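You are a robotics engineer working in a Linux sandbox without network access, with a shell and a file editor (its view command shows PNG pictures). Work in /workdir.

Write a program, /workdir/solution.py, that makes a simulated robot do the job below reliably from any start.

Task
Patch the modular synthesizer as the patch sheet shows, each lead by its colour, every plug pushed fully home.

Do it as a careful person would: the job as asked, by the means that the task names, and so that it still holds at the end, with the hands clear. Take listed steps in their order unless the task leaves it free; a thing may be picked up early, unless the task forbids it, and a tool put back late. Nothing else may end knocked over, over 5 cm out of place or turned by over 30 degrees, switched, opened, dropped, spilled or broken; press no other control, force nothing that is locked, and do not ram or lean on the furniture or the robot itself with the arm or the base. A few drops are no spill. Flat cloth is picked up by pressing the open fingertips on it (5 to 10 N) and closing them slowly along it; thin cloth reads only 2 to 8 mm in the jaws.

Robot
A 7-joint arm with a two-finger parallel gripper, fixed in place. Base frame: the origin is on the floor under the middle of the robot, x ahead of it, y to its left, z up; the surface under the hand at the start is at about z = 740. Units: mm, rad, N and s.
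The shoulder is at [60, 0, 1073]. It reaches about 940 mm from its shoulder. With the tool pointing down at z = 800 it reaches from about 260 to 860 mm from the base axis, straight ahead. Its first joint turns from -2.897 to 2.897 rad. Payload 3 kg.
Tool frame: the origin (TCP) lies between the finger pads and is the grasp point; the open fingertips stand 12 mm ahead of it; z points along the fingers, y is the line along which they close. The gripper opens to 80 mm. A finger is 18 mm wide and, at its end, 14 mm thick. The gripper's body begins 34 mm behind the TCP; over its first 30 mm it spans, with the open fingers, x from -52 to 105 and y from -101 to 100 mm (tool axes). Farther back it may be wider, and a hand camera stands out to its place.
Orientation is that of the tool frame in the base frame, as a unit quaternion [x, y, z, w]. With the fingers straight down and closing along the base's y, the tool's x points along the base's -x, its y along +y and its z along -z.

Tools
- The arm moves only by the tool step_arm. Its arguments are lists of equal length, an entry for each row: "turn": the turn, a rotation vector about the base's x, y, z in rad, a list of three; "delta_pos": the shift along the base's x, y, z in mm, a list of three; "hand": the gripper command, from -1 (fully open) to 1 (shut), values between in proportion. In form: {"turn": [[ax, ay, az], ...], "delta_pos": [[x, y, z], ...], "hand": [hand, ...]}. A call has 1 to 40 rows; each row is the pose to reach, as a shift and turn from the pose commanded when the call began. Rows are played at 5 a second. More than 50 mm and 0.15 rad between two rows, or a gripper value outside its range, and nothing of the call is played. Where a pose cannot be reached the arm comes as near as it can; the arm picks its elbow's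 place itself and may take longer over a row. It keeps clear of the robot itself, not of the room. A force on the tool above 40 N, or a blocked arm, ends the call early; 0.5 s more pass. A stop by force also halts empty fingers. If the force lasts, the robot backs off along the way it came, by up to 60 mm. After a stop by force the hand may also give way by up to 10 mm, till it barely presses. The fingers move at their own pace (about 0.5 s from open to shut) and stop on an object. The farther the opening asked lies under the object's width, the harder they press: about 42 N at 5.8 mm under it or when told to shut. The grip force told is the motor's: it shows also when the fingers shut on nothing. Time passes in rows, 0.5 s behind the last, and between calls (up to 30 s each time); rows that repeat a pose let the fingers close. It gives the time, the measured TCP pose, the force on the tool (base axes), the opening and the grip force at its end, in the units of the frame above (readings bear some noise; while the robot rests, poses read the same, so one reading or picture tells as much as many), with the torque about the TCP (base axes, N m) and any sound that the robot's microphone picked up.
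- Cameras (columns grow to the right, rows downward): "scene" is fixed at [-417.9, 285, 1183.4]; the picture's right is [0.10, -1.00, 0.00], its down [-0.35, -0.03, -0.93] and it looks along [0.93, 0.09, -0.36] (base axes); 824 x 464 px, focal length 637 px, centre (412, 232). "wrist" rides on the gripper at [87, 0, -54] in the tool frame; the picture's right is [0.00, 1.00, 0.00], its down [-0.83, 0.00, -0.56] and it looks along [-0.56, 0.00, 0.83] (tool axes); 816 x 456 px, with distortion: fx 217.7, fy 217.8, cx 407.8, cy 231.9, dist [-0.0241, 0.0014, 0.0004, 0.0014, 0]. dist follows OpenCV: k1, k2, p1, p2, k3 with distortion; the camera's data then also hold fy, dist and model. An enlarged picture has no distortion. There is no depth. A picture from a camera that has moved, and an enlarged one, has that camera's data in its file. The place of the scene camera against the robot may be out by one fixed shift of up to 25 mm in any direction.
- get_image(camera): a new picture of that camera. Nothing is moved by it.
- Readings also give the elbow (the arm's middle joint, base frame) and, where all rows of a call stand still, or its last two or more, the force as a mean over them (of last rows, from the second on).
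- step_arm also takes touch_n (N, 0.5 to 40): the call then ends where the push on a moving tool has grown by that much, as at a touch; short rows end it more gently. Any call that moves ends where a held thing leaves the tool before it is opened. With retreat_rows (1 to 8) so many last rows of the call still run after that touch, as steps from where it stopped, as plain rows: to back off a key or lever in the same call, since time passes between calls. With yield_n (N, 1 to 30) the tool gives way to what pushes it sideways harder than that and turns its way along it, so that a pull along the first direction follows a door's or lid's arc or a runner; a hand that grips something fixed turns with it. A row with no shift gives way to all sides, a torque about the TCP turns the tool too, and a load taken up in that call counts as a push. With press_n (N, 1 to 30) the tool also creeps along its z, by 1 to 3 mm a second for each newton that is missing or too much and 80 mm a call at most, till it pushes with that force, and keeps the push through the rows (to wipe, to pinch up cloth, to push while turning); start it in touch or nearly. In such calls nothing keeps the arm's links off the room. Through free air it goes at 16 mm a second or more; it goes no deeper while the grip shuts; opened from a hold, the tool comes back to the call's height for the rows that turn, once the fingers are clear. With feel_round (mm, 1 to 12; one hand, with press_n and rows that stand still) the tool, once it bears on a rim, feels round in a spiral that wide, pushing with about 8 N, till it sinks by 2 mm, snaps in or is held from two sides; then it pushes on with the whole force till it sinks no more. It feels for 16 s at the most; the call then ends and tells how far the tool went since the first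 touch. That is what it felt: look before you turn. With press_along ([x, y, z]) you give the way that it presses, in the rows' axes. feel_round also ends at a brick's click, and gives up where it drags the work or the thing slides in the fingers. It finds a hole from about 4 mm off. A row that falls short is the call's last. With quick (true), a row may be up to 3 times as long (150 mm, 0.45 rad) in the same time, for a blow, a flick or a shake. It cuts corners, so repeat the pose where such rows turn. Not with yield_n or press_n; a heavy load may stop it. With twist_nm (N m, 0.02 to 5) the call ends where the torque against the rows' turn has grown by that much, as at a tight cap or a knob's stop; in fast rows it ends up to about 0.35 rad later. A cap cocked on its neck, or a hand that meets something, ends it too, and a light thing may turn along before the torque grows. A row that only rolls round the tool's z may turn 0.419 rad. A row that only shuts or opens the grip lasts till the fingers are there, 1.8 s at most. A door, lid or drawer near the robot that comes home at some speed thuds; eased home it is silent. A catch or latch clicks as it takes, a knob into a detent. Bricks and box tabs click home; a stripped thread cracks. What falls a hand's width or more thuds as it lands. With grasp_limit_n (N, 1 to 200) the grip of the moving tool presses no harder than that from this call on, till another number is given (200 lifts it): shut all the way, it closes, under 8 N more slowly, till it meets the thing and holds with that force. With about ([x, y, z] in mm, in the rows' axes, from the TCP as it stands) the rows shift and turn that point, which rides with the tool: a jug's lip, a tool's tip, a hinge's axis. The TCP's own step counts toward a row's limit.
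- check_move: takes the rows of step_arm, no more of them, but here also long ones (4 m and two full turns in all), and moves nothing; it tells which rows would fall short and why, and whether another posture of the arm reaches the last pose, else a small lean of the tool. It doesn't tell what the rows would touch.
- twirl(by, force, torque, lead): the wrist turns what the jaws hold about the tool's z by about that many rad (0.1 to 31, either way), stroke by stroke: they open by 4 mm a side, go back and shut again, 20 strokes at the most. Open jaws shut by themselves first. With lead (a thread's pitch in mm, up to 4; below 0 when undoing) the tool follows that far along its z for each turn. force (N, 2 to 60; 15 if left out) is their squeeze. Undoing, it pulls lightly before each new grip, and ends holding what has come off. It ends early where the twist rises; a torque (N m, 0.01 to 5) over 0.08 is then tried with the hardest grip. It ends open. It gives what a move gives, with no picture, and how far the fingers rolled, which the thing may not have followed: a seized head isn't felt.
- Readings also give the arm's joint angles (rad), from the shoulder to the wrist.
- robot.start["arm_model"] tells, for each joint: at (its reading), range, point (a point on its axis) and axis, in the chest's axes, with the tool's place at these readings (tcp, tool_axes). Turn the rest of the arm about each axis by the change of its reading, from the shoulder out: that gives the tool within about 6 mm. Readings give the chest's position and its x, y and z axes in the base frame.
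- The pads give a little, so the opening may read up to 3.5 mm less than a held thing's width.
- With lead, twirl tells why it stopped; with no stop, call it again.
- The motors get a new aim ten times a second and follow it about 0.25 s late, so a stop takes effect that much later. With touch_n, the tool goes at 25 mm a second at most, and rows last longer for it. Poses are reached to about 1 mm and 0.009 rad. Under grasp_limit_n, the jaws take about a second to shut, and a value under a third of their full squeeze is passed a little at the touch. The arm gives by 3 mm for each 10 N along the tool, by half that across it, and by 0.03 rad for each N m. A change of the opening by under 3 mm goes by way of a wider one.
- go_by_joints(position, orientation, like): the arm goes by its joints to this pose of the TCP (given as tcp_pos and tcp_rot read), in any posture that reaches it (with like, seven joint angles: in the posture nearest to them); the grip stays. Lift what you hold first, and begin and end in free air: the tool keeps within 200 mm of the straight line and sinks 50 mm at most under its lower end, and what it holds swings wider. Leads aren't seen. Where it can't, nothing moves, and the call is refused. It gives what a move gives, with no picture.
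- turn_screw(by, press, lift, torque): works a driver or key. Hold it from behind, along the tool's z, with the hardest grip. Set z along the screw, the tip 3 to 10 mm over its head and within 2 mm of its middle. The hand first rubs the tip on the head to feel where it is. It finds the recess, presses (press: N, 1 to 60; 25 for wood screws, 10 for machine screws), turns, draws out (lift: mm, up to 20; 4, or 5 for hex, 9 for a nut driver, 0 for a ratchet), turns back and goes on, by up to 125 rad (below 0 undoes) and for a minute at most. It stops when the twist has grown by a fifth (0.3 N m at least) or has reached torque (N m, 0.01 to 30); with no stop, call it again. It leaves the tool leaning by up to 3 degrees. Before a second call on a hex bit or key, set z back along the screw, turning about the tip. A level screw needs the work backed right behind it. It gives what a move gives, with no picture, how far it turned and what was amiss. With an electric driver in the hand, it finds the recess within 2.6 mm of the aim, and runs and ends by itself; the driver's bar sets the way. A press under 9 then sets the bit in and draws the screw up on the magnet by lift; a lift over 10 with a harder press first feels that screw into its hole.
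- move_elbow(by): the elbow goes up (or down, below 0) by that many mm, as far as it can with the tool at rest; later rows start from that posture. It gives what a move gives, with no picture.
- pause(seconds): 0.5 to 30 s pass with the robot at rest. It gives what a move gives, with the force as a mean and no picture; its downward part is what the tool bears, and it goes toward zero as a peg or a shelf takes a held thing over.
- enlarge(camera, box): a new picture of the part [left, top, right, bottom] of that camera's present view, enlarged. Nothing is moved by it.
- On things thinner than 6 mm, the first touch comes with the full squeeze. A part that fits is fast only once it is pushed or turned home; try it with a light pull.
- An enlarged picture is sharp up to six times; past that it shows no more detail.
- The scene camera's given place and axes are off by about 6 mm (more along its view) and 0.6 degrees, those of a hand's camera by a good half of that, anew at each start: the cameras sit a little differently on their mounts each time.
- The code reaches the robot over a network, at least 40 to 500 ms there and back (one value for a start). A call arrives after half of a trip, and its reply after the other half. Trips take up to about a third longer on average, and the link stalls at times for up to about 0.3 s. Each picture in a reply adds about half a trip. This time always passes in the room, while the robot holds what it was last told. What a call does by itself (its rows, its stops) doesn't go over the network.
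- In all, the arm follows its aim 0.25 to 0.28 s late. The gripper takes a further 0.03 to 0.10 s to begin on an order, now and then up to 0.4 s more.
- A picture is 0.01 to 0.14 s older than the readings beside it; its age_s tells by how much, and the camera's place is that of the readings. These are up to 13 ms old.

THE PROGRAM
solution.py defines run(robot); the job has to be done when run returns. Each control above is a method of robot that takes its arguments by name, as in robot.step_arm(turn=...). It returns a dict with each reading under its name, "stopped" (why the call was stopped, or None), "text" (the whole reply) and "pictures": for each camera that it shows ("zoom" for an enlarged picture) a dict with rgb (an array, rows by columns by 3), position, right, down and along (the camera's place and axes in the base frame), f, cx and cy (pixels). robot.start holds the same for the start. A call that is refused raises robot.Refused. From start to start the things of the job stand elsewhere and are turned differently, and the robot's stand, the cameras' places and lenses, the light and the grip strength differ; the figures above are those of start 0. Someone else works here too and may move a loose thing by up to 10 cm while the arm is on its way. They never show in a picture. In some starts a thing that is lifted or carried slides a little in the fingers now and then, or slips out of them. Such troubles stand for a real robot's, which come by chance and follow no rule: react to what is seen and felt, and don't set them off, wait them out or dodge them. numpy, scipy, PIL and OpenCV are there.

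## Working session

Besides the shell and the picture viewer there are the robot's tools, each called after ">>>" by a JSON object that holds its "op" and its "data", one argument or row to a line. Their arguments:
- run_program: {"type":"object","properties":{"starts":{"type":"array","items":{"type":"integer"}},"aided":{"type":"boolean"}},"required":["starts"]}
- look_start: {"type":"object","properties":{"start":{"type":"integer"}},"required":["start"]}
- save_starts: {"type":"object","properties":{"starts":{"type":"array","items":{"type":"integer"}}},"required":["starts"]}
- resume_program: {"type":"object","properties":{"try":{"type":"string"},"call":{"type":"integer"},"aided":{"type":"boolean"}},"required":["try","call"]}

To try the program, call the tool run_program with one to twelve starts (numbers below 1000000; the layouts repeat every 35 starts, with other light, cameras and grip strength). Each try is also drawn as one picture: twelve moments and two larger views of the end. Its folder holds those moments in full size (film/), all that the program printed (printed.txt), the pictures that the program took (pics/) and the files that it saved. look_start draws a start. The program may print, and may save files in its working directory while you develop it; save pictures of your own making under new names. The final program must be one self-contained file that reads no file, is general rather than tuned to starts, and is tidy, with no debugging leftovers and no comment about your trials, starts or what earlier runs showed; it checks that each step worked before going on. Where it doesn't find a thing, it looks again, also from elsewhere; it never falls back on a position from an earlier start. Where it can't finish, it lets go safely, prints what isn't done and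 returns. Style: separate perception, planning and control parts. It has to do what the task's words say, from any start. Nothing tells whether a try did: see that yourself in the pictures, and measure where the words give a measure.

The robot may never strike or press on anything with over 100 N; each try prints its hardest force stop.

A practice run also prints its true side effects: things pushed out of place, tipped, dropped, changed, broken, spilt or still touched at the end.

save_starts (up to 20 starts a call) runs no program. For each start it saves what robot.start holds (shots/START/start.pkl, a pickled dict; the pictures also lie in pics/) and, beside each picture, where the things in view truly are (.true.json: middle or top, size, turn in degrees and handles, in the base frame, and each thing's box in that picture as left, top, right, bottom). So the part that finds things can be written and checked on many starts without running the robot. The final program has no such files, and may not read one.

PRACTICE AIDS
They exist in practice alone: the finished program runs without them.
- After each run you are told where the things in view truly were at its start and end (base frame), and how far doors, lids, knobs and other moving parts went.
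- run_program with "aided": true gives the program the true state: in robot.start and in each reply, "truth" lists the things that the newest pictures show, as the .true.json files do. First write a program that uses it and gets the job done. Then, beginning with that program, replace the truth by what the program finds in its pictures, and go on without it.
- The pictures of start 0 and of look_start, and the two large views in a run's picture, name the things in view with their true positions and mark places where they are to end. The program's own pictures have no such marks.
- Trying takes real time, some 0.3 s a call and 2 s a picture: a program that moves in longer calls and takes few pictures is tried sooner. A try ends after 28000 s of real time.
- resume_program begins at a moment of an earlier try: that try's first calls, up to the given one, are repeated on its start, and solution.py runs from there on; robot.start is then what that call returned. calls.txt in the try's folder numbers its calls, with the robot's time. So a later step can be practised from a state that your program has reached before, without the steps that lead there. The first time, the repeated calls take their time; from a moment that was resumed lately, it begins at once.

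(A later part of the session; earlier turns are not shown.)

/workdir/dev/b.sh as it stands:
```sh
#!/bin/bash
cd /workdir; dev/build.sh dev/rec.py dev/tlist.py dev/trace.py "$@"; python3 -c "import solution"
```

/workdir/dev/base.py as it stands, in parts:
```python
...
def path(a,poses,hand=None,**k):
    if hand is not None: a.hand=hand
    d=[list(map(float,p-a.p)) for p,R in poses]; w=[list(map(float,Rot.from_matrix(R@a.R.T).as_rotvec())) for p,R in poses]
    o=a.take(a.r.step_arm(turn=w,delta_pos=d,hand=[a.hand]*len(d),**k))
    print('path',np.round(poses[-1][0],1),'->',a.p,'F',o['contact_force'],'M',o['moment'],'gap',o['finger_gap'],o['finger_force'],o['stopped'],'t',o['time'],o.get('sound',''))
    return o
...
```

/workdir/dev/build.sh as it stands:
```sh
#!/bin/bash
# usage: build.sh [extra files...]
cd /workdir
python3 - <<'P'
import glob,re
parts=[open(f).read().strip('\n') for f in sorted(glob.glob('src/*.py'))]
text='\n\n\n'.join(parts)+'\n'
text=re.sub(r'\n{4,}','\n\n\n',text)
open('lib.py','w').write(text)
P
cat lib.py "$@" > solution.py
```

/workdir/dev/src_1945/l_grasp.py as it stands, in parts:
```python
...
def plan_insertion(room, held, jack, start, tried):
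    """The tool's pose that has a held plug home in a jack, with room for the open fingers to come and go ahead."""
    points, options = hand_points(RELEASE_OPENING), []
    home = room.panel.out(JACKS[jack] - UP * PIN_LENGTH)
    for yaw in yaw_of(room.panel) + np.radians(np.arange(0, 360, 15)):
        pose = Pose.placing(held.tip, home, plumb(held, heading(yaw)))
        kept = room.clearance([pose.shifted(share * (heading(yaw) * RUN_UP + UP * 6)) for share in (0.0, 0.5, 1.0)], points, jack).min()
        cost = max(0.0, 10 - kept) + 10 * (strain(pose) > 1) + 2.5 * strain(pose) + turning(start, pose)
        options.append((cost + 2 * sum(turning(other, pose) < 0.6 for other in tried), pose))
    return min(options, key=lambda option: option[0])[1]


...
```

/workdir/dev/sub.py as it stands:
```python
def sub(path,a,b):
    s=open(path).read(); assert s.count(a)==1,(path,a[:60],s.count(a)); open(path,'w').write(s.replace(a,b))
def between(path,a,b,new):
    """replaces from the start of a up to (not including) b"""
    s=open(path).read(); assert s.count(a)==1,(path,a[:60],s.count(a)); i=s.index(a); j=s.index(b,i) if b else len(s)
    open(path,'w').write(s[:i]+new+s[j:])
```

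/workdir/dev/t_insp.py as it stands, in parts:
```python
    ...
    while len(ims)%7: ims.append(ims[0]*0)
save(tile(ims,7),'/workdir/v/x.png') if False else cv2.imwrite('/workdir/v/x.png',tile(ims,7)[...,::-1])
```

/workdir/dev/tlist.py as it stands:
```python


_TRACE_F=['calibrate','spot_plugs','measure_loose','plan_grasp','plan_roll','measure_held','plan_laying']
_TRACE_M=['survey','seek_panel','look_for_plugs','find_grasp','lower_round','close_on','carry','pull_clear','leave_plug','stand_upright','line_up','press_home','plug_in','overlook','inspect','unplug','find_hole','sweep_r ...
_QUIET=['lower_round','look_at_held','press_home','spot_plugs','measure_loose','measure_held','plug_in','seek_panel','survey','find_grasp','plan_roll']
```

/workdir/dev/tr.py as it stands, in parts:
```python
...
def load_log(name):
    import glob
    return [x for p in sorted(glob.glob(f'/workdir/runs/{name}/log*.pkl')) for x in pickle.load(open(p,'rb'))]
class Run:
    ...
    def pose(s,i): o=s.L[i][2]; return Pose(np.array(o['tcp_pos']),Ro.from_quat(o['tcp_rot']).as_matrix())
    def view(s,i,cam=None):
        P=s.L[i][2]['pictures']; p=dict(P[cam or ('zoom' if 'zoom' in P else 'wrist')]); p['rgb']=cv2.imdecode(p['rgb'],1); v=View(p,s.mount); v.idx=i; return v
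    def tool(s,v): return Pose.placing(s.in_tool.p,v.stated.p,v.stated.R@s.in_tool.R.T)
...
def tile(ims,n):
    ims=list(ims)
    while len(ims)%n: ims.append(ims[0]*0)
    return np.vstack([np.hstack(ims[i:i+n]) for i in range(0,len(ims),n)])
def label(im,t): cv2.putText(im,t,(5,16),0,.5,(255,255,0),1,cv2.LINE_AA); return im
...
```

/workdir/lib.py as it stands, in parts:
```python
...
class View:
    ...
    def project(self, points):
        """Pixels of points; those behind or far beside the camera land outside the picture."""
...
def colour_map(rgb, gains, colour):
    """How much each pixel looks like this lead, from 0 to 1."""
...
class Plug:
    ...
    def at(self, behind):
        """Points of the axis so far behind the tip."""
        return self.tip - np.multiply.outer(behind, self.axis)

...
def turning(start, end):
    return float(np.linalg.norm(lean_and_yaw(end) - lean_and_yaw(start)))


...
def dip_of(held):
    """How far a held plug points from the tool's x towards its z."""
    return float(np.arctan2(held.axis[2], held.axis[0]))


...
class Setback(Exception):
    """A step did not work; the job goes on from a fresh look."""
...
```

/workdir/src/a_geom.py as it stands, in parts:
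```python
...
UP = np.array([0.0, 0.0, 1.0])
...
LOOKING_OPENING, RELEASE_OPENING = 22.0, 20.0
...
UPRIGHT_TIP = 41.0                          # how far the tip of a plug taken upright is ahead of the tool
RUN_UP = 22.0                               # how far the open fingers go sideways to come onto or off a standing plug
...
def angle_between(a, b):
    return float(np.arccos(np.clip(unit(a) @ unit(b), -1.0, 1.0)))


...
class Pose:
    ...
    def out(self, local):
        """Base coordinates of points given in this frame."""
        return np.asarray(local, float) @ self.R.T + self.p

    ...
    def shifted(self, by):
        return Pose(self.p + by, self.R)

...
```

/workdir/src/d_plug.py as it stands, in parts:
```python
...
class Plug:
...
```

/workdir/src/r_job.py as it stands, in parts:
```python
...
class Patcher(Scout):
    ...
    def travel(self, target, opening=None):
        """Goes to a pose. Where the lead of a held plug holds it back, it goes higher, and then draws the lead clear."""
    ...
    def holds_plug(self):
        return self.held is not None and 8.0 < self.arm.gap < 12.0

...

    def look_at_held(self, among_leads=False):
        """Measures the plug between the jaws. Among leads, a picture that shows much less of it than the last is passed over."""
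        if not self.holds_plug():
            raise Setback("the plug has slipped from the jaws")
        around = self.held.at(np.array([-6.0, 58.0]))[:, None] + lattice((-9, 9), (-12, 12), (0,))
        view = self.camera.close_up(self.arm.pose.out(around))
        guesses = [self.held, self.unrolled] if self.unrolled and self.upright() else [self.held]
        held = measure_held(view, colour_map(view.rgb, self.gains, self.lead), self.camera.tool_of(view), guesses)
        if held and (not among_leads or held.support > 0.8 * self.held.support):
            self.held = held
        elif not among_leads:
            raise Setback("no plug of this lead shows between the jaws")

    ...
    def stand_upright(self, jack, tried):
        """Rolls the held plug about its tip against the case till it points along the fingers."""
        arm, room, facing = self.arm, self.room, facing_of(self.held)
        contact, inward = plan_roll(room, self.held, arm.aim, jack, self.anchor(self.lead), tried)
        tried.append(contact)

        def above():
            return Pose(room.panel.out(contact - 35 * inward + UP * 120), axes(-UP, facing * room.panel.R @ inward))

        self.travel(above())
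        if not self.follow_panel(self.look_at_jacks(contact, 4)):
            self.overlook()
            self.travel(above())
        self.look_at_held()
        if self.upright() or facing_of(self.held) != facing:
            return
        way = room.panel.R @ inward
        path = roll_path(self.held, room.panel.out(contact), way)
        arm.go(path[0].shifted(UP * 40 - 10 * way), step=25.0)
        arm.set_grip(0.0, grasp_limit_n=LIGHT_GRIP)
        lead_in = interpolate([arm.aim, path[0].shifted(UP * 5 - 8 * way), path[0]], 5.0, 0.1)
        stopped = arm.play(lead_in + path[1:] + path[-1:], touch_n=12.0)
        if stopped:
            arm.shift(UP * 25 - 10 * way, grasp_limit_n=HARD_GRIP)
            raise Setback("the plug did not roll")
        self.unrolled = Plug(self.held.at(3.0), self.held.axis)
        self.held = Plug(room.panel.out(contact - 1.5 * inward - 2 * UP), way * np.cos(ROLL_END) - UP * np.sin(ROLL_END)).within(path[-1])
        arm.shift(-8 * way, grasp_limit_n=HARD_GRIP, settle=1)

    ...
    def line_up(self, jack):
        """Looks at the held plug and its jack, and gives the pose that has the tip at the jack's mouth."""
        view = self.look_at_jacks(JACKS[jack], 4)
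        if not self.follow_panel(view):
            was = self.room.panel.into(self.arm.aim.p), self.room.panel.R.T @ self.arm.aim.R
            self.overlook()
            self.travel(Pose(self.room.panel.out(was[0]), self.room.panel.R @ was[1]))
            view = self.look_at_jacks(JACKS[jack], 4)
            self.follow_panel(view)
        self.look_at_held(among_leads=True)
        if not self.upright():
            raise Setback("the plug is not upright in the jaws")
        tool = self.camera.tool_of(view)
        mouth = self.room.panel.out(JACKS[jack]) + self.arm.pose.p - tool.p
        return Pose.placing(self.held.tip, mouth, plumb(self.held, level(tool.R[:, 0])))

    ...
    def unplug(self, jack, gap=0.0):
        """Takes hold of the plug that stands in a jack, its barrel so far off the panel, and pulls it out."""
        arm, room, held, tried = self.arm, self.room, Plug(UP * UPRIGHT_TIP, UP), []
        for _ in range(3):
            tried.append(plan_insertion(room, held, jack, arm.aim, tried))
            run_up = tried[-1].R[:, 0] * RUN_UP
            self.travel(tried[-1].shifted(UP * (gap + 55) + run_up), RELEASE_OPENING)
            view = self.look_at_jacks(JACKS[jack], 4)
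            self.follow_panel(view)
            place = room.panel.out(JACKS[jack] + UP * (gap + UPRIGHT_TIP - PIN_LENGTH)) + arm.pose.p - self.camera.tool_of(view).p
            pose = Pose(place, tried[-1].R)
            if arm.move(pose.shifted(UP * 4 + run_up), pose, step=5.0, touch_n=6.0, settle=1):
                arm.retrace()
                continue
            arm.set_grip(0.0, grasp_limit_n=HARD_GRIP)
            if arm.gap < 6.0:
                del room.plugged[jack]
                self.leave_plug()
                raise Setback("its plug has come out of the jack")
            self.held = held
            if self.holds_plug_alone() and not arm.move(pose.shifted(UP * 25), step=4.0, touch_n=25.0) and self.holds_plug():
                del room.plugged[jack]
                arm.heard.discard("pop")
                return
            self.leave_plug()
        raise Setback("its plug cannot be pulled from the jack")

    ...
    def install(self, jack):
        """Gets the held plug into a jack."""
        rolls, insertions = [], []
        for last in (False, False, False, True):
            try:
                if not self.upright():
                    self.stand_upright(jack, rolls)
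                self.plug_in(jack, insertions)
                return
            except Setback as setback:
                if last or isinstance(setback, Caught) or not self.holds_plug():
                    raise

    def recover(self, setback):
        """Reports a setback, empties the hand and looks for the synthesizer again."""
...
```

```bash
cd /workdir; python3 - <<'P'
import sys; sys.path.insert(0,'dev')
from sub import sub
sub('src/r_job.py','''        if held and (not among_leads or held.support > 0.8 * self.held.support):
            self.held = held
        elif not among_leads:
            raise Setback("no plug of this lead shows between the jaws")''','''        if not held and not among_leads:
            raise Setback("no plug of this lead shows between the jaws")
        if held:
            share = np.interp(angle_between(held.axis, self.held.axis), (0.0, 0.17), (0.8, 0.92))
            if not among_leads or held.support > share * self.held.support:
                self.held = held''')
P
cat > dev/t_hv.py <<'P'
from tr import *
ims=[]
for arg in sys.argv[1:]:
    name,idx=arg.split(':'); r=Run(name)
    for i in map(int,idx.split(',')):
        m=[t for t in r.T if t['name']=='measure_held' and t['n0']>i][0]; i=m['n0']-1
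        v=r.view(i); tool=r.tool(v); sh=colour_map(v.rgb,r.gains,m['lead'])
        im=v.rgb.copy()
        if m['res']:
            for b in (0,14,40,50):
                q=v.project(tool.out(m['res'].at(float(b)))); cv2.circle(im,(int(q[0]),int(q[1])),2,(255,255,0),-1)
        c=int(v.project(tool.p)[0]); s=slice(c-100,c+100)
        ims.append(label(np.hstack([im[:,s],np.repeat((sh[:,s]*255).astype(np.uint8)[...,None],3,2)]),f"{name[-3:]} {i} s{m['res'].support:.2f} dip{np.degrees(dip_of(m['res'])):.0f}"))
cv2.imwrite('/workdir/v/x.png',tile(ims,4)[...,::-1])
P
python3 dev/t_hv.py 040_start125:541,545,572,576 040_start126:484,488 039_start113:238,241
```

```text
(no output)
```

View /workdir/v/x.png

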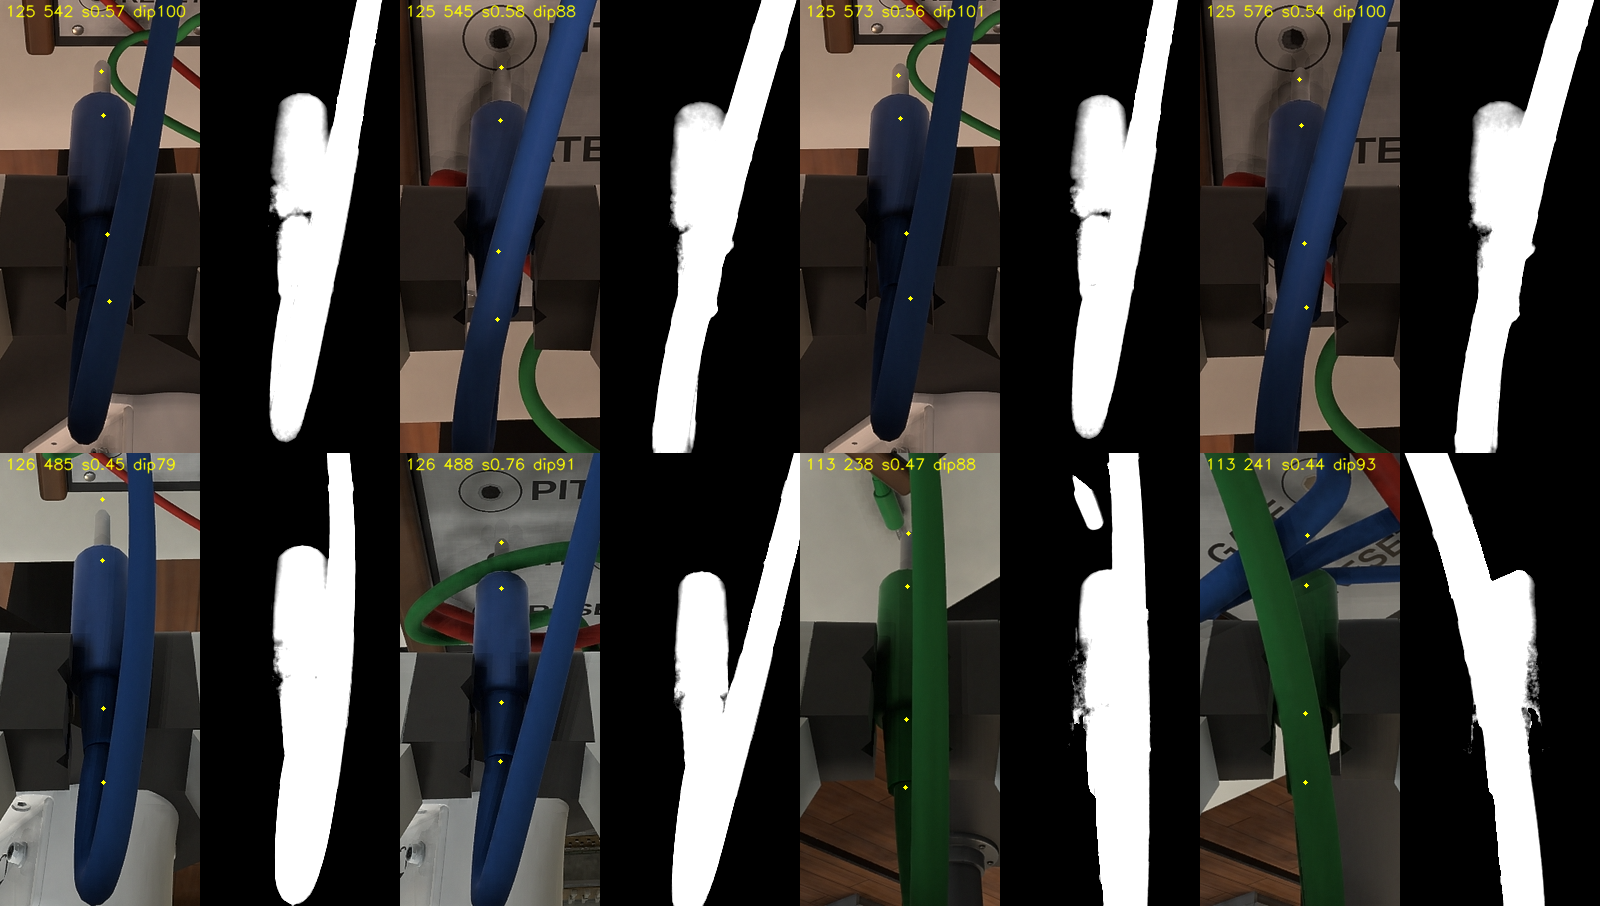

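```bash
cd /workdir; sed -n 1,40p src/d_plug.py | cut -c1-150; python3 - <<'P'
import sys; sys.path.insert(0,'dev')
from sub import sub
f='src/r_job.py'
sub(f,'''    def look_at_held(self, among_leads=False):
        """Measures the plug between the jaws. Among leads, a picture that shows much less of it than the last is passed over."""''',
'''    def look_at_held(self):
        """Measures the plug between the jaws. Where its pose is known, a picture that shows it poorly is passed over."""''')
sub(f,'''        if not held and not among_leads:
            raise Setback("no plug of this lead shows between the jaws")
        if held:
            share = np.interp(angle_between(held.axis, self.held.axis), (0.0, 0.17), (0.8, 0.92))
            if not among_leads or held.support > share * self.held.support:
                self.held = held''','''        if held and held.support > self.held.support * np.interp(angle_between(held.axis, self.held.axis), (0.0, 0.17), (0.8, 0.92)):
            self.held = held
        if not self.held.support:
            raise Setback("no plug of this lead shows between the jaws")''')
sub(f,"self.look_at_held(among_leads=True)","self.look_at_held()")
sub(f,'''        arm, room, held, tried = self.arm, self.room, Plug(UP * UPRIGHT_TIP, UP), []
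        for _ in range(3):
            tried.append(plan_insertion(room, held, jack, arm.aim, tried))
            run_up = tried[-1].R[:, 0] * RUN_UP
            self.travel(tried[-1].shifted(UP * (gap + 55) + run_up), RELEASE_OPENING)''','''        arm, room, held = self.arm, self.room, Plug(UP * UPRIGHT_TIP, UP, support=0.8)
        for _ in range(3):
            planned = plan_insertion(room, held, jack, arm.aim, self.failed)
            self.failed.append(planned)
            run_up = planned.R[:, 0] * RUN_UP
            self.travel(planned.shifted(UP * (gap + 55) + run_up), RELEASE_OPENING)''')
sub(f,"pose = Pose(place, tried[-1].R)","pose = Pose(place, planned.R)")
sub(f,'''                del room.plugged[jack]
                arm.heard.discard("pop")''','''                del room.plugged[jack], self.failed[-1]
                arm.heard.discard("pop")''')
sub(f,'''                if last or isinstance(setback, Caught) or not self.holds_plug():
                    raise
''','''                if last or isinstance(setback, Caught) or not self.holds_plug():
                    raise
                self.held = Plug(self.held.tip, self.held.axis)
''')
sub('src/l_grasp.py','''        options.append((cost + 2 * sum(turning(other, pose) < 0.6 for other in tried), pose))''',
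'''        cost += 2 * sum(turning(other, pose) < 0.6 and np.linalg.norm(other.p - pose.p) < 25 for other in tried)
        options.append((cost, pose))''')
P
grep -n "support" src/*.py | cut -c1-160
```

```text
# ======================================================================================
# Perception: plugs
# ======================================================================================


@dataclass
class Plug:
    tip: np.ndarray
    axis: np.ndarray            # the way the pin points
    support: float = 0.0        # the share of its outline that the pictures show

    def at(self, behind):
        """Points of the axis so far behind the tip."""
        return self.tip - np.multiply.outer(behind, self.axis)

    @property
    def middle(self):
        return self.at(PLUG_MIDDLE)

    def out_of(self, pose):
        return Plug(pose.out(self.tip), pose.R @ self.axis, self.support)

    def within(self, pose):
        return Plug(pose.into(self.tip), self.axis @ pose.R, self.support)


@dataclass
class Clutter:
    """What lies about a plug: points of leads, and other plugs."""
    points: np.ndarray
    plugs: list


def plug_outline(plug, eye):
    """The plug's outline seen from `eye`: points, points just outside them, and their part's name."""
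    towards = eye - plug.middle
    near = unit(towards - plug.axis * (towards @ plug.axis))
    side = np.cross(plug.axis, near)
    distance = towards @ near
src/d_plug.py:11:    support: float = 0.0        # the share of its outline that the pictures show
src/d_plug.py:22:        return Plug(pose.out(self.tip), pose.R @ self.axis, self.support)
src/d_plug.py:25:        return Plug(pose.into(self.tip), self.axis @ pose.R, self.support)
src/d_plug.py:137:    plug.support = float(np.sum(np.abs(misses(plug)) < 0.45) / showing)
src/d_plug.py:296:        best, _ = max(options, key=lambda option: option[0].support - 0.05 * option[1])
src/d_plug.py:297:        if best.support > 0.7:
src/d_plug.py:299:    return best if best.support > 0.4 else None
src/q_scout.py:196:        plugs = [plug for plug in plugs if plug.support > 0.45 and room.distance(plug.at(np.linspace(16, 40, 7))).min() > 0]
src/q_scout.py:197:        return sorted(plugs, key=lambda plug: -plug.support), views
src/q_scout.py:205:                       [other for other in others if other.support > 0.3])
src/r_job.py:156:        if held and held.support > self.held.support * np.interp(angle_between(held.axis, self.held.axis), (0.0, 0.17), (0.8, 0.92)):
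src/r_job.py:158:        if not self.held.support:
src/r_job.py:310:        arm, room, held = self.arm, self.room, Plug(UP * UPRIGHT_TIP, UP, support=0.8)
```

```bash
cd /workdir; dev/b.sh; cat > dev/t_dist.py <<'P'
from tr import *
import glob,os
for d in sorted(sum([glob.glob('/workdir/runs/'+p+'*') for p in sys.argv[1:]],[])):
    name=os.path.basename(d)
    try: L=load_log(name)
    except Exception: continue
    last={};busy=-1
    for i,(n,k,o,dt) in enumerate(L):
        if 'tcp_pos' in o and (o['finger_gap']<15 or o['tcp_pos'][2]<850): busy=i
        T=o.get('truth') or []
        for x in T:
            if 'plug' in x['name'] : continue
            c=np.array(x.get('centre',x.get('top')),float); key=x['name']
            if sum(y['name']==key for y in T)>1: continue
            if key in last and np.linalg.norm(c-last[key][1])>12 and (busy<last[key][0]-1 or 'lead' not in key): print(name,i,key,last[key],c)
            last[key]=(i,c)
P
python3 dev/t_dist.py 036 037 038 039 040 | cut -c1-170 | head -30
```

```text
036_start46 81 modular synthesizer (38, array([425., 352., 768.])) [397. 333. 768.]
037_start46 67 modular synthesizer (40, array([433., 357., 768.])) [413. 345. 768.]
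038_start131 348 blue patch lead (347, array([394., 348., 851.])) [378. 319. 824.]
038_start131 348 red patch lead (347, array([508., 299., 817.])) [482. 304. 816.]
038_start131 348 green patch lead (347, array([352., 330., 760.])) [332. 317. 763.]
038_start131 348 modular synthesizer (347, array([532., 265., 768.])) [510. 272. 768.]
038_start131 408 blue patch lead (407, array([381., 323., 836.])) [378. 326. 823.]
039_start109 354 red patch lead (353, array([473., 385., 871.])) [464. 373. 926.]
039_start109 356 red patch lead (355, array([461., 369., 924.])) [446. 350. 901.]
039_start109 358 red patch lead (357, array([446., 350., 901.])) [424. 411. 859.]
039_start109 358 green patch lead (357, array([391., 404., 775.])) [379. 402. 768.]
039_start109 359 red patch lead (358, array([424., 411., 859.])) [413. 404. 839.]
```

>>> {"op": "run_program", "data": {
  "starts": [127,129,132,136,139,151],
  "aided": true
}}

```text
start 127: the program ran to its end; ended at 1268 s after 500 calls; force stops 0; side effects: none; picture: runs/041_start127/film.png
truly, at the start (base frame, mm): blue patch lead middle [249.0, 647.0, 742.0]; blue patch plug middle [158.0, 580.0, 745.0], turned -42.0 degrees; blue patch plug middle [192.0, 550.0, 745.0], turned -42.0 degrees; red patch lead middle [355.0, 625.0, 742.0]; red patch plug middle [247.0, 590.0, 745.0], turned -61.0 degrees; red patch plug middle [269.0, 550.0, 745.0], turned -61.0 degrees; green patch lead middle [365.0, 292.0, 742.0]; green patch plug middle [246.0, 446.0, 745.0], turned -145.0 degrees; green patch plug middle [483.0, 139.0, 745.0], turned -145.0 degrees; orange patch lead middle [693.0, 301.0, 742.0]; orange patch plug middle [606.0, 241.0, 745.0], turned -35.0 degrees; orange patch plug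 middle [643.0, 215.0, 745.0], turned -35.0 degrees; purple patch lead middle [762.0, 177.0, 742.0]; purple patch plug middle [661.0, 127.0, 745.0], turned -52.0 degrees; purple patch plug middle [689.0, 91.0, 745.0], turned -52.0 degrees; modular synthesizer middle [452.0, 395.0, 768.0], turned -42.0 degrees
truly, at the end (base frame, mm): blue patch lead middle [360.0, 450.0, 811.0]; blue patch plug middle [398.0, 459.0, 803.0], turned -84.0 degrees; blue patch plug middle [348.0, 503.0, 803.0], turned 179.0 degrees; red patch lead middle [358.0, 439.0, 818.0]; red patch plug middle [361.0, 417.0, 803.0], turned 157.0 degrees; red patch plug middle [447.0, 416.0, 803.0], turned 149.0 degrees; green patch lead middle [382.0, 380.0, 834.0]; green patch plug middle [496.0, 372.0, 803.0], turned -84.0 degrees; green patch plug middle [355.0, 460.0, 803.0], turned 99.0 degrees; orange patch lead middle [464.0, 305.0, 830.0]; orange patch plug middle [410.0, 374.0, 803.0], turned 128.0 degrees; orange patch plug middle [546.0, 328.0, 803.0], turned 114.0 degrees; purple patch lead middle [543.0, 352.0, 844.0]; purple patch plug middle [552.0, 284.0, 803.0], turned -96.0 degrees; purple patch plug middle [459.0, 330.0, 803.0], turned -87.0 degrees; modular synthesizer middle [452.0, 395.0, 768.0], turned -42.0 degrees
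                                                                                                                                                                                                                                                                                                                                                                                                                                                                                                                                                                                                                                                                                                                                                                                                                                                                                                                                                                                                                                                                                                                                                                                                                                                                                                                                                                                                                                                                                                                                                                                                                                                                                                                                                                                                                                                                                                                                                                                                                                                                                                                                                                                                                                                                                                                                                                                                                                                                                                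                                                                                
RESULT 10 t 1267.4

start 129: the program ran to its end; ended at 950 s after 377 calls; force stops 0; side effects: none; picture: runs/041_start129/film.png
truly, at the start (base frame, mm): blue patch lead middle [310.0, 566.0, 742.0]; blue patch plug middle [208.0, 517.0, 745.0], turned -52.0 degrees; blue patch plug middle [236.0, 480.0, 745.0], turned -53.0 degrees; red patch lead middle [422.0, 531.0, 742.0]; red patch plug middle [320.0, 498.0, 745.0], turned -73.0 degrees; red patch plug middle [334.0, 455.0, 745.0], turned -73.0 degrees; green patch lead middle [505.0, 218.0, 742.0]; green patch plug middle [360.0, 346.0, 745.0], turned -134.0 degrees; green patch plug middle [651.0, 90.0, 745.0], turned -134.0 degrees; orange patch lead middle [791.0, 227.0, 742.0]; orange patch plug middle [694.0, 170.0, 745.0], turned -48.0 degrees; orange patch plug middle [724.0, 136.0, 745.0], turned -48.0 degrees; purple patch lead middle [866.0, 68.0, 742.0]; purple patch plug middle [755.0, 45.0, 745.0], turned -67.0 degrees; purple patch plug middle [773.0, 3.0, 745.0], turned -67.0 degrees
truly, at the end (base frame, mm): blue patch lead middle [513.0, 519.0, 831.0]; blue patch plug middle [512.0, 438.0, 803.0], turned -53.0 degrees; blue patch plug middle [463.0, 482.0, 803.0], turned 52.0 degrees; red patch lead middle [527.0, 452.0, 841.0]; red patch plug middle [474.0, 397.0, 803.0], turned 36.0 degrees; red patch plug middle [561.0, 394.0, 803.0], turned 134.0 degrees; green patch lead middle [543.0, 426.0, 859.0]; green patch plug middle [469.0, 439.0, 803.0], turned -3.0 degrees; green patch plug middle [610.0, 350.0, 803.0], turned -174.0 degrees; orange patch lead middle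 [570.0, 300.0, 824.0]; orange patch plug middle [523.0, 353.0, 803.0], turned 146.0 degrees; orange patch plug middle [658.0, 305.0, 803.0], turned 127.0 degrees; purple patch lead middle [647.0, 337.0, 850.0]; purple patch plug middle [665.0, 262.0, 803.0], turned -34.0 degrees; purple patch plug middle [572.0, 308.0, 803.0], turned -105.0 degrees; modular synthesizer middle [565.0, 374.0, 768.0], turned -42.0 degrees
                                                                                                                                                                                                                                                                                                                                                                                                                                                                                                                                                                                                                                                                                                                                                                                                                                                                                                                                                                                                                                                                                                                                                                                                                                                                                                                                                                                                                                                                                                                                                                                                                                                                                                                                                                                                                                                                                                                                                                                                                                                        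                                                                                                                                                                                                                                                                                                                                                                                                                                                                                                                         
RESULT 10 t 949.4

start 132: the program ran to its end; ended at 1187 s after 500 calls; force stops 0; side effects: none; picture: runs/041_start132/film.png
truly, at the start (base frame, mm): blue patch lead middle [582.0, -211.0, 742.0]; blue patch plug middle [518.0, -116.0, 745.0], turned -131.0 degrees; blue patch plug middle [488.0, -151.0, 745.0], turned -131.0 degrees; red patch lead middle [541.0, -345.0, 742.0]; red patch plug middle [478.0, -250.0, 745.0], turned -135.0 degrees; red patch plug middle [446.0, -283.0, 745.0], turned -135.0 degrees; green patch lead middle [239.0, -279.0, 742.0]; green patch plug middle [387.0, -153.0, 745.0], turned 127.0 degrees; green patch plug middle [91.0, -404.0, 745.0], turned 127.0 degrees; orange patch lead middle [175.0, -624.0, 742.0]; orange patch plug middle [97.0, -541.0, 745.0], turned -122.0 degrees; orange patch plug middle [72.0, -580.0, 745.0], turned -123.0 degrees; purple patch lead middle [251.0, -739.0, 744.0]; purple patch plug middle [179.0, -651.0, 745.0], turned -127.0 degrees; purple patch plug middle [151.0, -687.0, 745.0], turned -127.0 degrees; address label middle [635.0, -143.0, 815.0], turned -135.0 degrees
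truly, at the end (base frame, mm): blue patch lead middle [442.0, -384.0, 814.0]; blue patch plug middle [364.0, -384.0, 803.0], turned -113.0 degrees; blue patch plug middle [415.0, -343.0, 803.0], turned -49.0 degrees; red patch lead middle [381.0, -367.0, 835.0]; red patch plug middle [329.0, -340.0, 803.0], turned 74.0 degrees; red patch plug middle [312.0, -425.0, 803.0], turned -59.0 degrees; green patch lead middle [327.0, -434.0, 822.0]; green patch plug middle [371.0, -342.0, 803.0], turned -106.0 degrees; green patch plug middle [261.0, -467.0, 803.0], turned 33.0 degrees; orange patch lead middle [218.0, -420.0, 823.0]; orange patch plug middle [277.0, -382.0, 803.0], turned 45.0 degrees; orange patch plug middle [210.0, -508.0, 803.0], turned 26.0 degrees; purple patch lead middle [238.0, -502.0, 833.0]; purple patch plug middle [226.0, -423.0, 803.0], turned 30.0 degrees; purple patch plug middle [166.0, -508.0, 803.0], turned -150.0 degrees; modular synthesizer middle [292.0, -427.0, 768.0], turned -141.0 degrees
                                                                                                                                                                                                                                                                                                                                                                                                                                                                                                                                                                                                                                                                                                                                                                                                                                                                                                                                                                                                                                                                                                                                                                                                                                                                                                                                                                                                            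                                                                                                                                                                                                                                                                                                                                                                                                                                                                                                                                                                                                                                                                                                                                                                                                                                                                                                                                                                                                                                                                                                                                                                    
RESULT 10 t 1187.2

start 136: the program ran to its end; ended at 975 s after 433 calls; force stops 1, the hardest at 40 N; side effects: none; picture: runs/041_start136/film.png
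truly, at the start (base frame, mm): blue patch lead middle [170.0, 601.0, 742.0]; blue patch plug middle [91.0, 517.0, 745.0], turned -24.0 degrees; blue patch plug middle [133.0, 498.0, 745.0], turned -24.0 degrees; red patch lead middle [394.0, 649.0, 742.0]; red patch plug middle [299.0, 589.0, 745.0], turned -46.0 degrees; red patch plug middle [330.0, 556.0, 745.0], turned -46.0 degrees; green patch lead middle [335.0, 296.0, 742.0]; green patch plug middle [198.0, 433.0, 745.0], turned -138.0 degrees; green patch plug middle [472.0, 158.0, 745.0], turned -138.0 degrees; orange patch lead middle [676.0, 205.0, 742.0]; orange patch plug middle [567.0, 175.0, 745.0], turned -63.0 degrees; orange patch plug middle [588.0, 134.0, 745.0], turned -63.0 degrees; purple patch lead middle [589.0, 167.0, 744.0]; purple patch plug middle [495.0, 105.0, 745.0], turned -40.0 degrees; purple patch plug middle [530.0, 75.0, 745.0], turned -40.0 degrees; modular synthesizer middle [445.0, 362.0, 768.0], turned -43.0 degrees
truly, at the end (base frame, mm): blue patch lead middle [381.0, 509.0, 820.0]; blue patch plug middle [392.0, 428.0, 803.0], turned 2.0 degrees; blue patch plug middle [344.0, 472.0, 803.0], turned 49.0 degrees; red patch lead middle [372.0, 424.0, 837.0]; red patch plug middle [354.0, 386.0, 803.0], turned 153.0 degrees; red patch plug middle [441.0, 382.0, 803.0], turned 148.0 degrees; green patch lead middle [372.0, 367.0, 824.0]; green patch plug middle [350.0, 429.0, 803.0], turned -16.0 degrees; green patch plug middle [489.0, 337.0, 803.0], turned 131.0 degrees; orange patch lead middle [505.0, 302.0, 815.0]; orange patch plug middle [402.0, 341.0, 803.0], turned 177.0 degrees; orange patch plug middle [537.0, 292.0, 803.0], turned -72.0 degrees; purple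 patch lead middle [509.0, 298.0, 820.0]; purple patch plug middle [543.0, 248.0, 803.0], turned 110.0 degrees; purple patch plug middle [450.0, 296.0, 803.0], turned 54.0 degrees; modular synthesizer middle [445.0, 362.0, 768.0], turned -43.0 degrees
                                                                                                                                                                                                                                                                                                                                                                                                                                                                                                                                                                                                                                                                                                                                                                                                                                                                                                                                                                                                                                                                                                                                                                                                                                                                                                                                                                                                                                                                                                                                                                                                                                                                                                                                                                                                                                                                                                                                                                                                                                                                                                                                                                                                                                    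                                                                                                                                                                                                                                                                                                                                             
RESULT 10 t 975.0

start 139: the program ran to its end; ended at 1122 s after 471 calls; force stops 0; side effects: none; picture: runs/041_start139/film.png
truly, at the start (base frame, mm): blue patch lead middle [249.0, 464.0, 742.0]; blue patch plug middle [148.0, 413.0, 745.0], turned -52.0 degrees; blue patch plug middle [177.0, 377.0, 745.0], turned -52.0 degrees; red patch lead middle [369.0, 458.0, 743.0]; red patch plug middle [256.0, 450.0, 746.0], turned -73.0 degrees; red patch plug middle [268.0, 407.0, 745.0], turned -75.0 degrees; green patch lead middle [465.0, 96.0, 742.0]; green patch plug middle [311.0, 214.0, 745.0], turned -137.0 degrees; green patch plug middle [619.0, -22.0, 745.0], turned -130.0 degrees; orange patch lead middle [740.0, 189.0, 742.0]; orange patch plug middle [705.0, 88.0, 745.0], turned -19.0 degrees; purple patch lead middle [856.0, 50.0, 742.0]; purple patch plug middle [745.0, 25.0, 745.0], turned -65.0 degrees; purple patch plug middle [764.0, -17.0, 745.0], turned -65.0 degrees; modular synthesizer middle [469.0, 260.0, 768.0], turned -50.0 degrees; address label middle [178.0, 600.0, 815.0], turned -45.0 degrees
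truly, at the end (base frame, mm): blue patch lead middle [438.0, 399.0, 814.0]; blue patch plug middle [383.0, 382.0, 803.0], turned 44.0 degrees; blue patch plug middle [425.0, 331.0, 803.0], turned 120.0 degrees; red patch lead middle [435.0, 264.0, 825.0]; red patch plug middle [467.0, 281.0, 803.0], turned -167.0 degrees; red patch plug middle [382.0, 295.0, 803.0], turned 97.0 degrees; green patch lead middle [456.0, 319.0, 829.0]; green patch plug middle [509.0, 230.0, 803.0], turned 70.0 degrees; green patch plug middle [383.0, 338.0, 803.0], turned 164.0 degrees; orange patch lead middle [459.0, 197.0, 821.0]; orange patch plug middle [424.0, 245.0, 803.0], turned 174.0 degrees; orange patch plug middle [552.0, 179.0, 803.0], turned 124.0 degrees; purple patch lead middle [546.0, 209.0, 844.0]; purple patch plug middle [552.0, 135.0, 803.0], turned -42.0 degrees; purple patch plug middle [466.0, 194.0, 803.0], turned -95.0 degrees; modular synthesizer middle [469.0, 260.0, 768.0], turned -50.0 degrees
                                                                                                                                                                                                                                                                                                                                                                                                                                                                                                                                                                                                                                                                                                                                                                                                                                                                                                                                                                                                                                                                                                                                                                                                                                                                                                                                                                                                                             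                                                                                                                                                                                                                                                                                                                                                                                                                                                                                                                                                                                                                                                                                                                                                                                                                                                                                                                                                                                                                                                                                                                                                   
RESULT 10 t 1122.4

start 151: the program ran to its end; ended at 1079 s after 434 calls; force stops 0; side effects: none; picture: runs/041_start151/film.png
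truly, at the start (base frame, mm): blue patch lead middle [188.0, 631.0, 742.0]; blue patch plug middle [99.0, 556.0, 745.0], turned -26.0 degrees; blue patch plug middle [140.0, 535.0, 745.0], turned -26.0 degrees; red patch lead middle [343.0, 526.0, 742.0]; red patch plug middle [230.0, 517.0, 745.0], turned -74.0 degrees; red patch plug middle [243.0, 473.0, 745.0], turned -74.0 degrees; green patch lead middle [304.0, 271.0, 742.0]; green patch plug middle [165.0, 405.0, 745.0], turned -137.0 degrees; green patch plug middle [444.0, 136.0, 745.0], turned -137.0 degrees; orange patch lead middle [666.0, 256.0, 742.0]; orange patch plug middle [647.0, 185.0, 745.0], turned -21.0 degrees; purple patch lead middle [780.0, 126.0, 742.0]; purple patch plug middle [670.0, 100.0, 745.0], turned -65.0 degrees; purple patch plug middle [689.0, 58.0, 745.0], turned -65.0 degrees; modular synthesizer middle [434.0, 357.0, 768.0], turned -44.0 degrees; address label middle [108.0, 670.0, 815.0], turned -45.0 degrees
truly, at the end (base frame, mm): blue patch lead middle [386.0, 504.0, 833.0]; blue patch plug middle [381.0, 423.0, 803.0], turned 4.0 degrees; blue patch plug middle [333.0, 468.0, 803.0], turned -11.0 degrees; red patch lead middle [423.0, 409.0, 841.0]; red patch plug middle [343.0, 382.0, 803.0], turned 80.0 degrees; red patch plug middle [429.0, 377.0, 803.0], turned 144.0 degrees; green patch lead middle [398.0, 402.0, 843.0]; green patch plug middle [339.0, 424.0, 803.0], turned -99.0 degrees; green patch plug middle [477.0, 332.0, 803.0], turned 70.0 degrees; orange patch lead middle [440.0, 280.0, 808.0]; orange patch plug middle [391.0, 336.0, 803.0], turned -143.0 degrees; orange patch plug middle [525.0, 287.0, 803.0], turned 164.0 degrees; purple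 patch lead middle [514.0, 316.0, 851.0]; purple patch plug middle [531.0, 243.0, 803.0], turned -36.0 degrees; purple patch plug middle [439.0, 291.0, 803.0], turned -106.0 degrees; modular synthesizer middle [433.0, 357.0, 768.0], turned -43.0 degrees
                                                                                                                                                                                                                                                                                                                                                                                                                                                                                                                                                                                                                                                                                                                                                                                                                                                                                                                                                                                                                                                                                                                                                                                                                                                                                                                                                                                                                                                                                                                                                                                                                                                                                                                                                                                                                                                                                                                                                                                                                                                                                                                                                                                                                                  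                                                                                                                                                                                                                                                                                                                                              
RESULT 10 t 1078.7
```

```bash
cd /workdir; cp -r src dev/src_041; R="041_start127 041_start129 041_start132 041_start136 041_start139 041_start151"; python3 dev/s.py $R | cut -c1-900 | sed -E 's/ roll up\([^)]*\) IN#[0-9]+t/ →t/'; python3 dev/t_roll.py $R | grep -E "FAIL|=="
```

```text
== 041_start127
L0.87,0.84 c0.9 c0.2 grip#31 →t92
L0.84 c10.4 place[-296.1,-106.9] unplug#72 lay_out#75 up(0,0.1,0.77) IN#86t191
L0.88 c0.0 grip#101 →t266
L0.87,0.85 c2.0 c1.4 grip#130 →t339
L0.51 None place[-296.1,-106.9] unplug#170 lay_out#173 up(5,0.0,0.90) IN#180t436
L0.87 c0.2 grip#195 →t515
L0.85 c2.8 L0.90 c0.2 grip#228 overlook#232 →t627
up(1,0.0,0.92) sweep_round#255 IN#257t650
L- L- L- place[-296.1,-106.9] unplug#294 lay_out#297 up(1,0.0,0.83) IN#304t764
L0.92 c0.2 grip#319 →t846
L0.79,0.74 c2.4 c0.8 c1.1 grip#349 →t920
L0.64 None place[296.1,-106.9] unplug#389 lay_out#392 up(12,0.0,0.95) IN#399t1016
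L0.88 c0.0 grip#414 →t1095
L0.83,0.77 c0.0 grip#443 →t1167
L0.82 c0.0 grip#478 →t1250
inspect{} <<The patch is done.>> <<real time 1376 s, calls 501>> <<RESULT 10 t 1267.4>>
odd: 32:move_e 341:move_e
== 041_start129
L0.85,0.77 c0.0 grip#31 →t93
L0.83 c2.1 c2.0 grip#66 →t182
L0.87,0.85 c0.0 grip#95 →t253
L0.89 c0.0 grip#130 →t339
L0.83 c0.9 c0.8 grip#159 →t415
L0.93 c2.8 c2.7 grip#194 →t511
L0.83,0.80 c2.0 c0.7 grip#223 →t588
L0.76 c6.0 place[327.,-30.] unplug#264 lay_out#267 up(12,0.1,0.90) IN#274t684
L0.88 c0.0 grip#289 →t764
L0.93,0.85 c0.8 c0.0 grip#318 →t841
L0.87 c0.8 grip#353 →t928
inspect{} <<The patch is done.>> <<real time 962 s, calls 378>> <<RESULT 10 t 949.4>>
odd: 231:move_e
== 041_start132
L0.87,0.85 c1.1 c0.0 grip#32 →t86
L0.84 c1.3 c1.6 grip#67 →t165
L0.86,0.85 None c1.2 grip#96 →t233
L0.46 None place[-296.1,-106.9] unplug#138 lay_out#141 up(5,0.1,0.92) IN#150t329
L0.90 c3.8 grip#166 →t413
L0.90 c0.2 grip#195 →t486
L0.85 None place[-296.1,-106.9] unplug#238 lay_out#241 up(1,0.0,0.93) IN#248t578
leave_plug#257 L0.85 c0.0 grip#267 overlook#271 →t676
L0.86,0.84 c2.4 c1.1 grip#299 →t741
L0.65 None place[327.,-30.] unplug#339 lay_out#342 up(12,-0.0,0.83) IN#349t829
L0.86 c0.0 grip#364 →t913
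L0.93,0.66 c0.0 None c0.0 grip#399 →t984
L0.63 None place[327.,-60.] unplug#439 lay_out#442 up(13,0.1,0.86) IN#449t1073
L0.84 c0.0 grip#464 →t1147
inspect{} <<The patch is done.>> <<real time 1313 s, calls 501>> <<RESULT 10 t 1187.2>>
odd: 22:move_e 231:move_e
== 041_start136
L0.85,0.85 c0.0 grip#32 →t84
L0.82 c0.0 grip#67 →t163
L0.84,0.82 c1.2 c0.4 grip#98 →t233
L0.55 None place[-296.1,-106.9] unplug#138 lay_out#141 up(5,0.1,0.78) IN#148t320
L0.85 c1.0 grip#164 →t395
L0.87 c0.6 grip#194 →t467
L0.71 None place[-296.1,-106.9] unplug#237 lay_out#240 up(1,0.0,0.78) IN#247t557
L0.85 c0.2 grip#262 →t633
L0.87,0.82 c3.8 c4.3 grip#291 →t704
L0.77 c2.4 grip#328 →t787
up(8,0.2,0.67) sweep_round#352 IN#354t806
L0.90,0.84 c0.5 c0.8 grip#369 →t874
L0.91 c0.0 grip#404 →t949
inspect{} <<The patch is done.>> <<real time 1168 s, calls 434>> <<RESULT 10 t 975.0>>
odd: 26:move_e 30:40N 158:move_e 165:move_e 292:move_e
== 041_start139
L0.84,0.65 c0.0 grip#31 →t82
L0.83 c0.7 c0.8 grip#66 →t158
L0.88,0.86 c6.8 c5.8 c5.9 grip#95 carry#96! roll! <<The red lead: the plug has slipped from the jaws.>> overlook#99 L0.86,0.80 c7.4 c1.9 grip#115 carry#118 carry#121 pull_clear#122 →t300
L0.90 c0.8 grip#157 →t382
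L0.85 c2.0 L0.77 c0.0 grip#191 carry#197 →t491
L0.90 c2.9 <<The green lead: something is under the hand.>> overlook#237 L0.88 c4.2 place[-296.1,-106.9] unplug#252 lay_out#255 up(1,-0.0,0.91) IN#262t610
L0.86 c0.0 grip#278 →t686
L0.87,0.84 c0.2 c1.7 c0.2 grip#307 →t755
L0.71 None place[327.,-0.] unplug#347 lay_out#350 up(12,0.1,0.83) IN#357t841
L0.87 c0.0 grip#372 →t917
L0.90,0.73 c1.9 c0.0 grip#401 →t993
L0.82 c0.2 grip#436 overlook#440 →t1088
inspect{} <<The patch is done.>> <<real time 1253 s, calls 472>> <<RESULT 10 t 1122.4>>
odd: 96:left 225:move_e 270:move_e
== 041_start151
L0.86,0.85 c1.6 c0.0 grip#31 →t90
L0.88 c0.2 c0.3 grip#69 →t173
L0.85,0.85 c0.8 c2.0 c0.8 grip#100 carry#103 carry#106 pull_clear#107 carry#108! roll! →t290
L0.85 c0.2 grip#143 →t383
L0.85 c0.4 grip#176 →t455
L0.94 None place[-296.1,-106.9] unplug#216 lay_out#219 up(1,-0.0,0.82) IN#228t551
L0.88 c0.1 grip#243 →t630
L0.84,0.80 c0.8 c2.3 c0.8 grip#272 →t704
L0.66 None place[296.1,-106.9] unplug#313 lay_out#316 up(12,-0.0,0.77) IN#323t795
L0.91 c0.0 grip#338 →t878
L0.92,0.85 c1.6 c0.0 grip#369 →t953
L0.80 c1.8 grip#405 overlook#409 →t1057
inspect{} <<The patch is done.>> <<real time 1169 s, calls 435>> <<RESULT 10 t 1078.7>>
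odd: 32:move_e 108:reach 280:move_e 370:move_e
== 041_start127
== 041_start129
== 041_start132
== 041_start136
== 041_start139
== 041_start151
```

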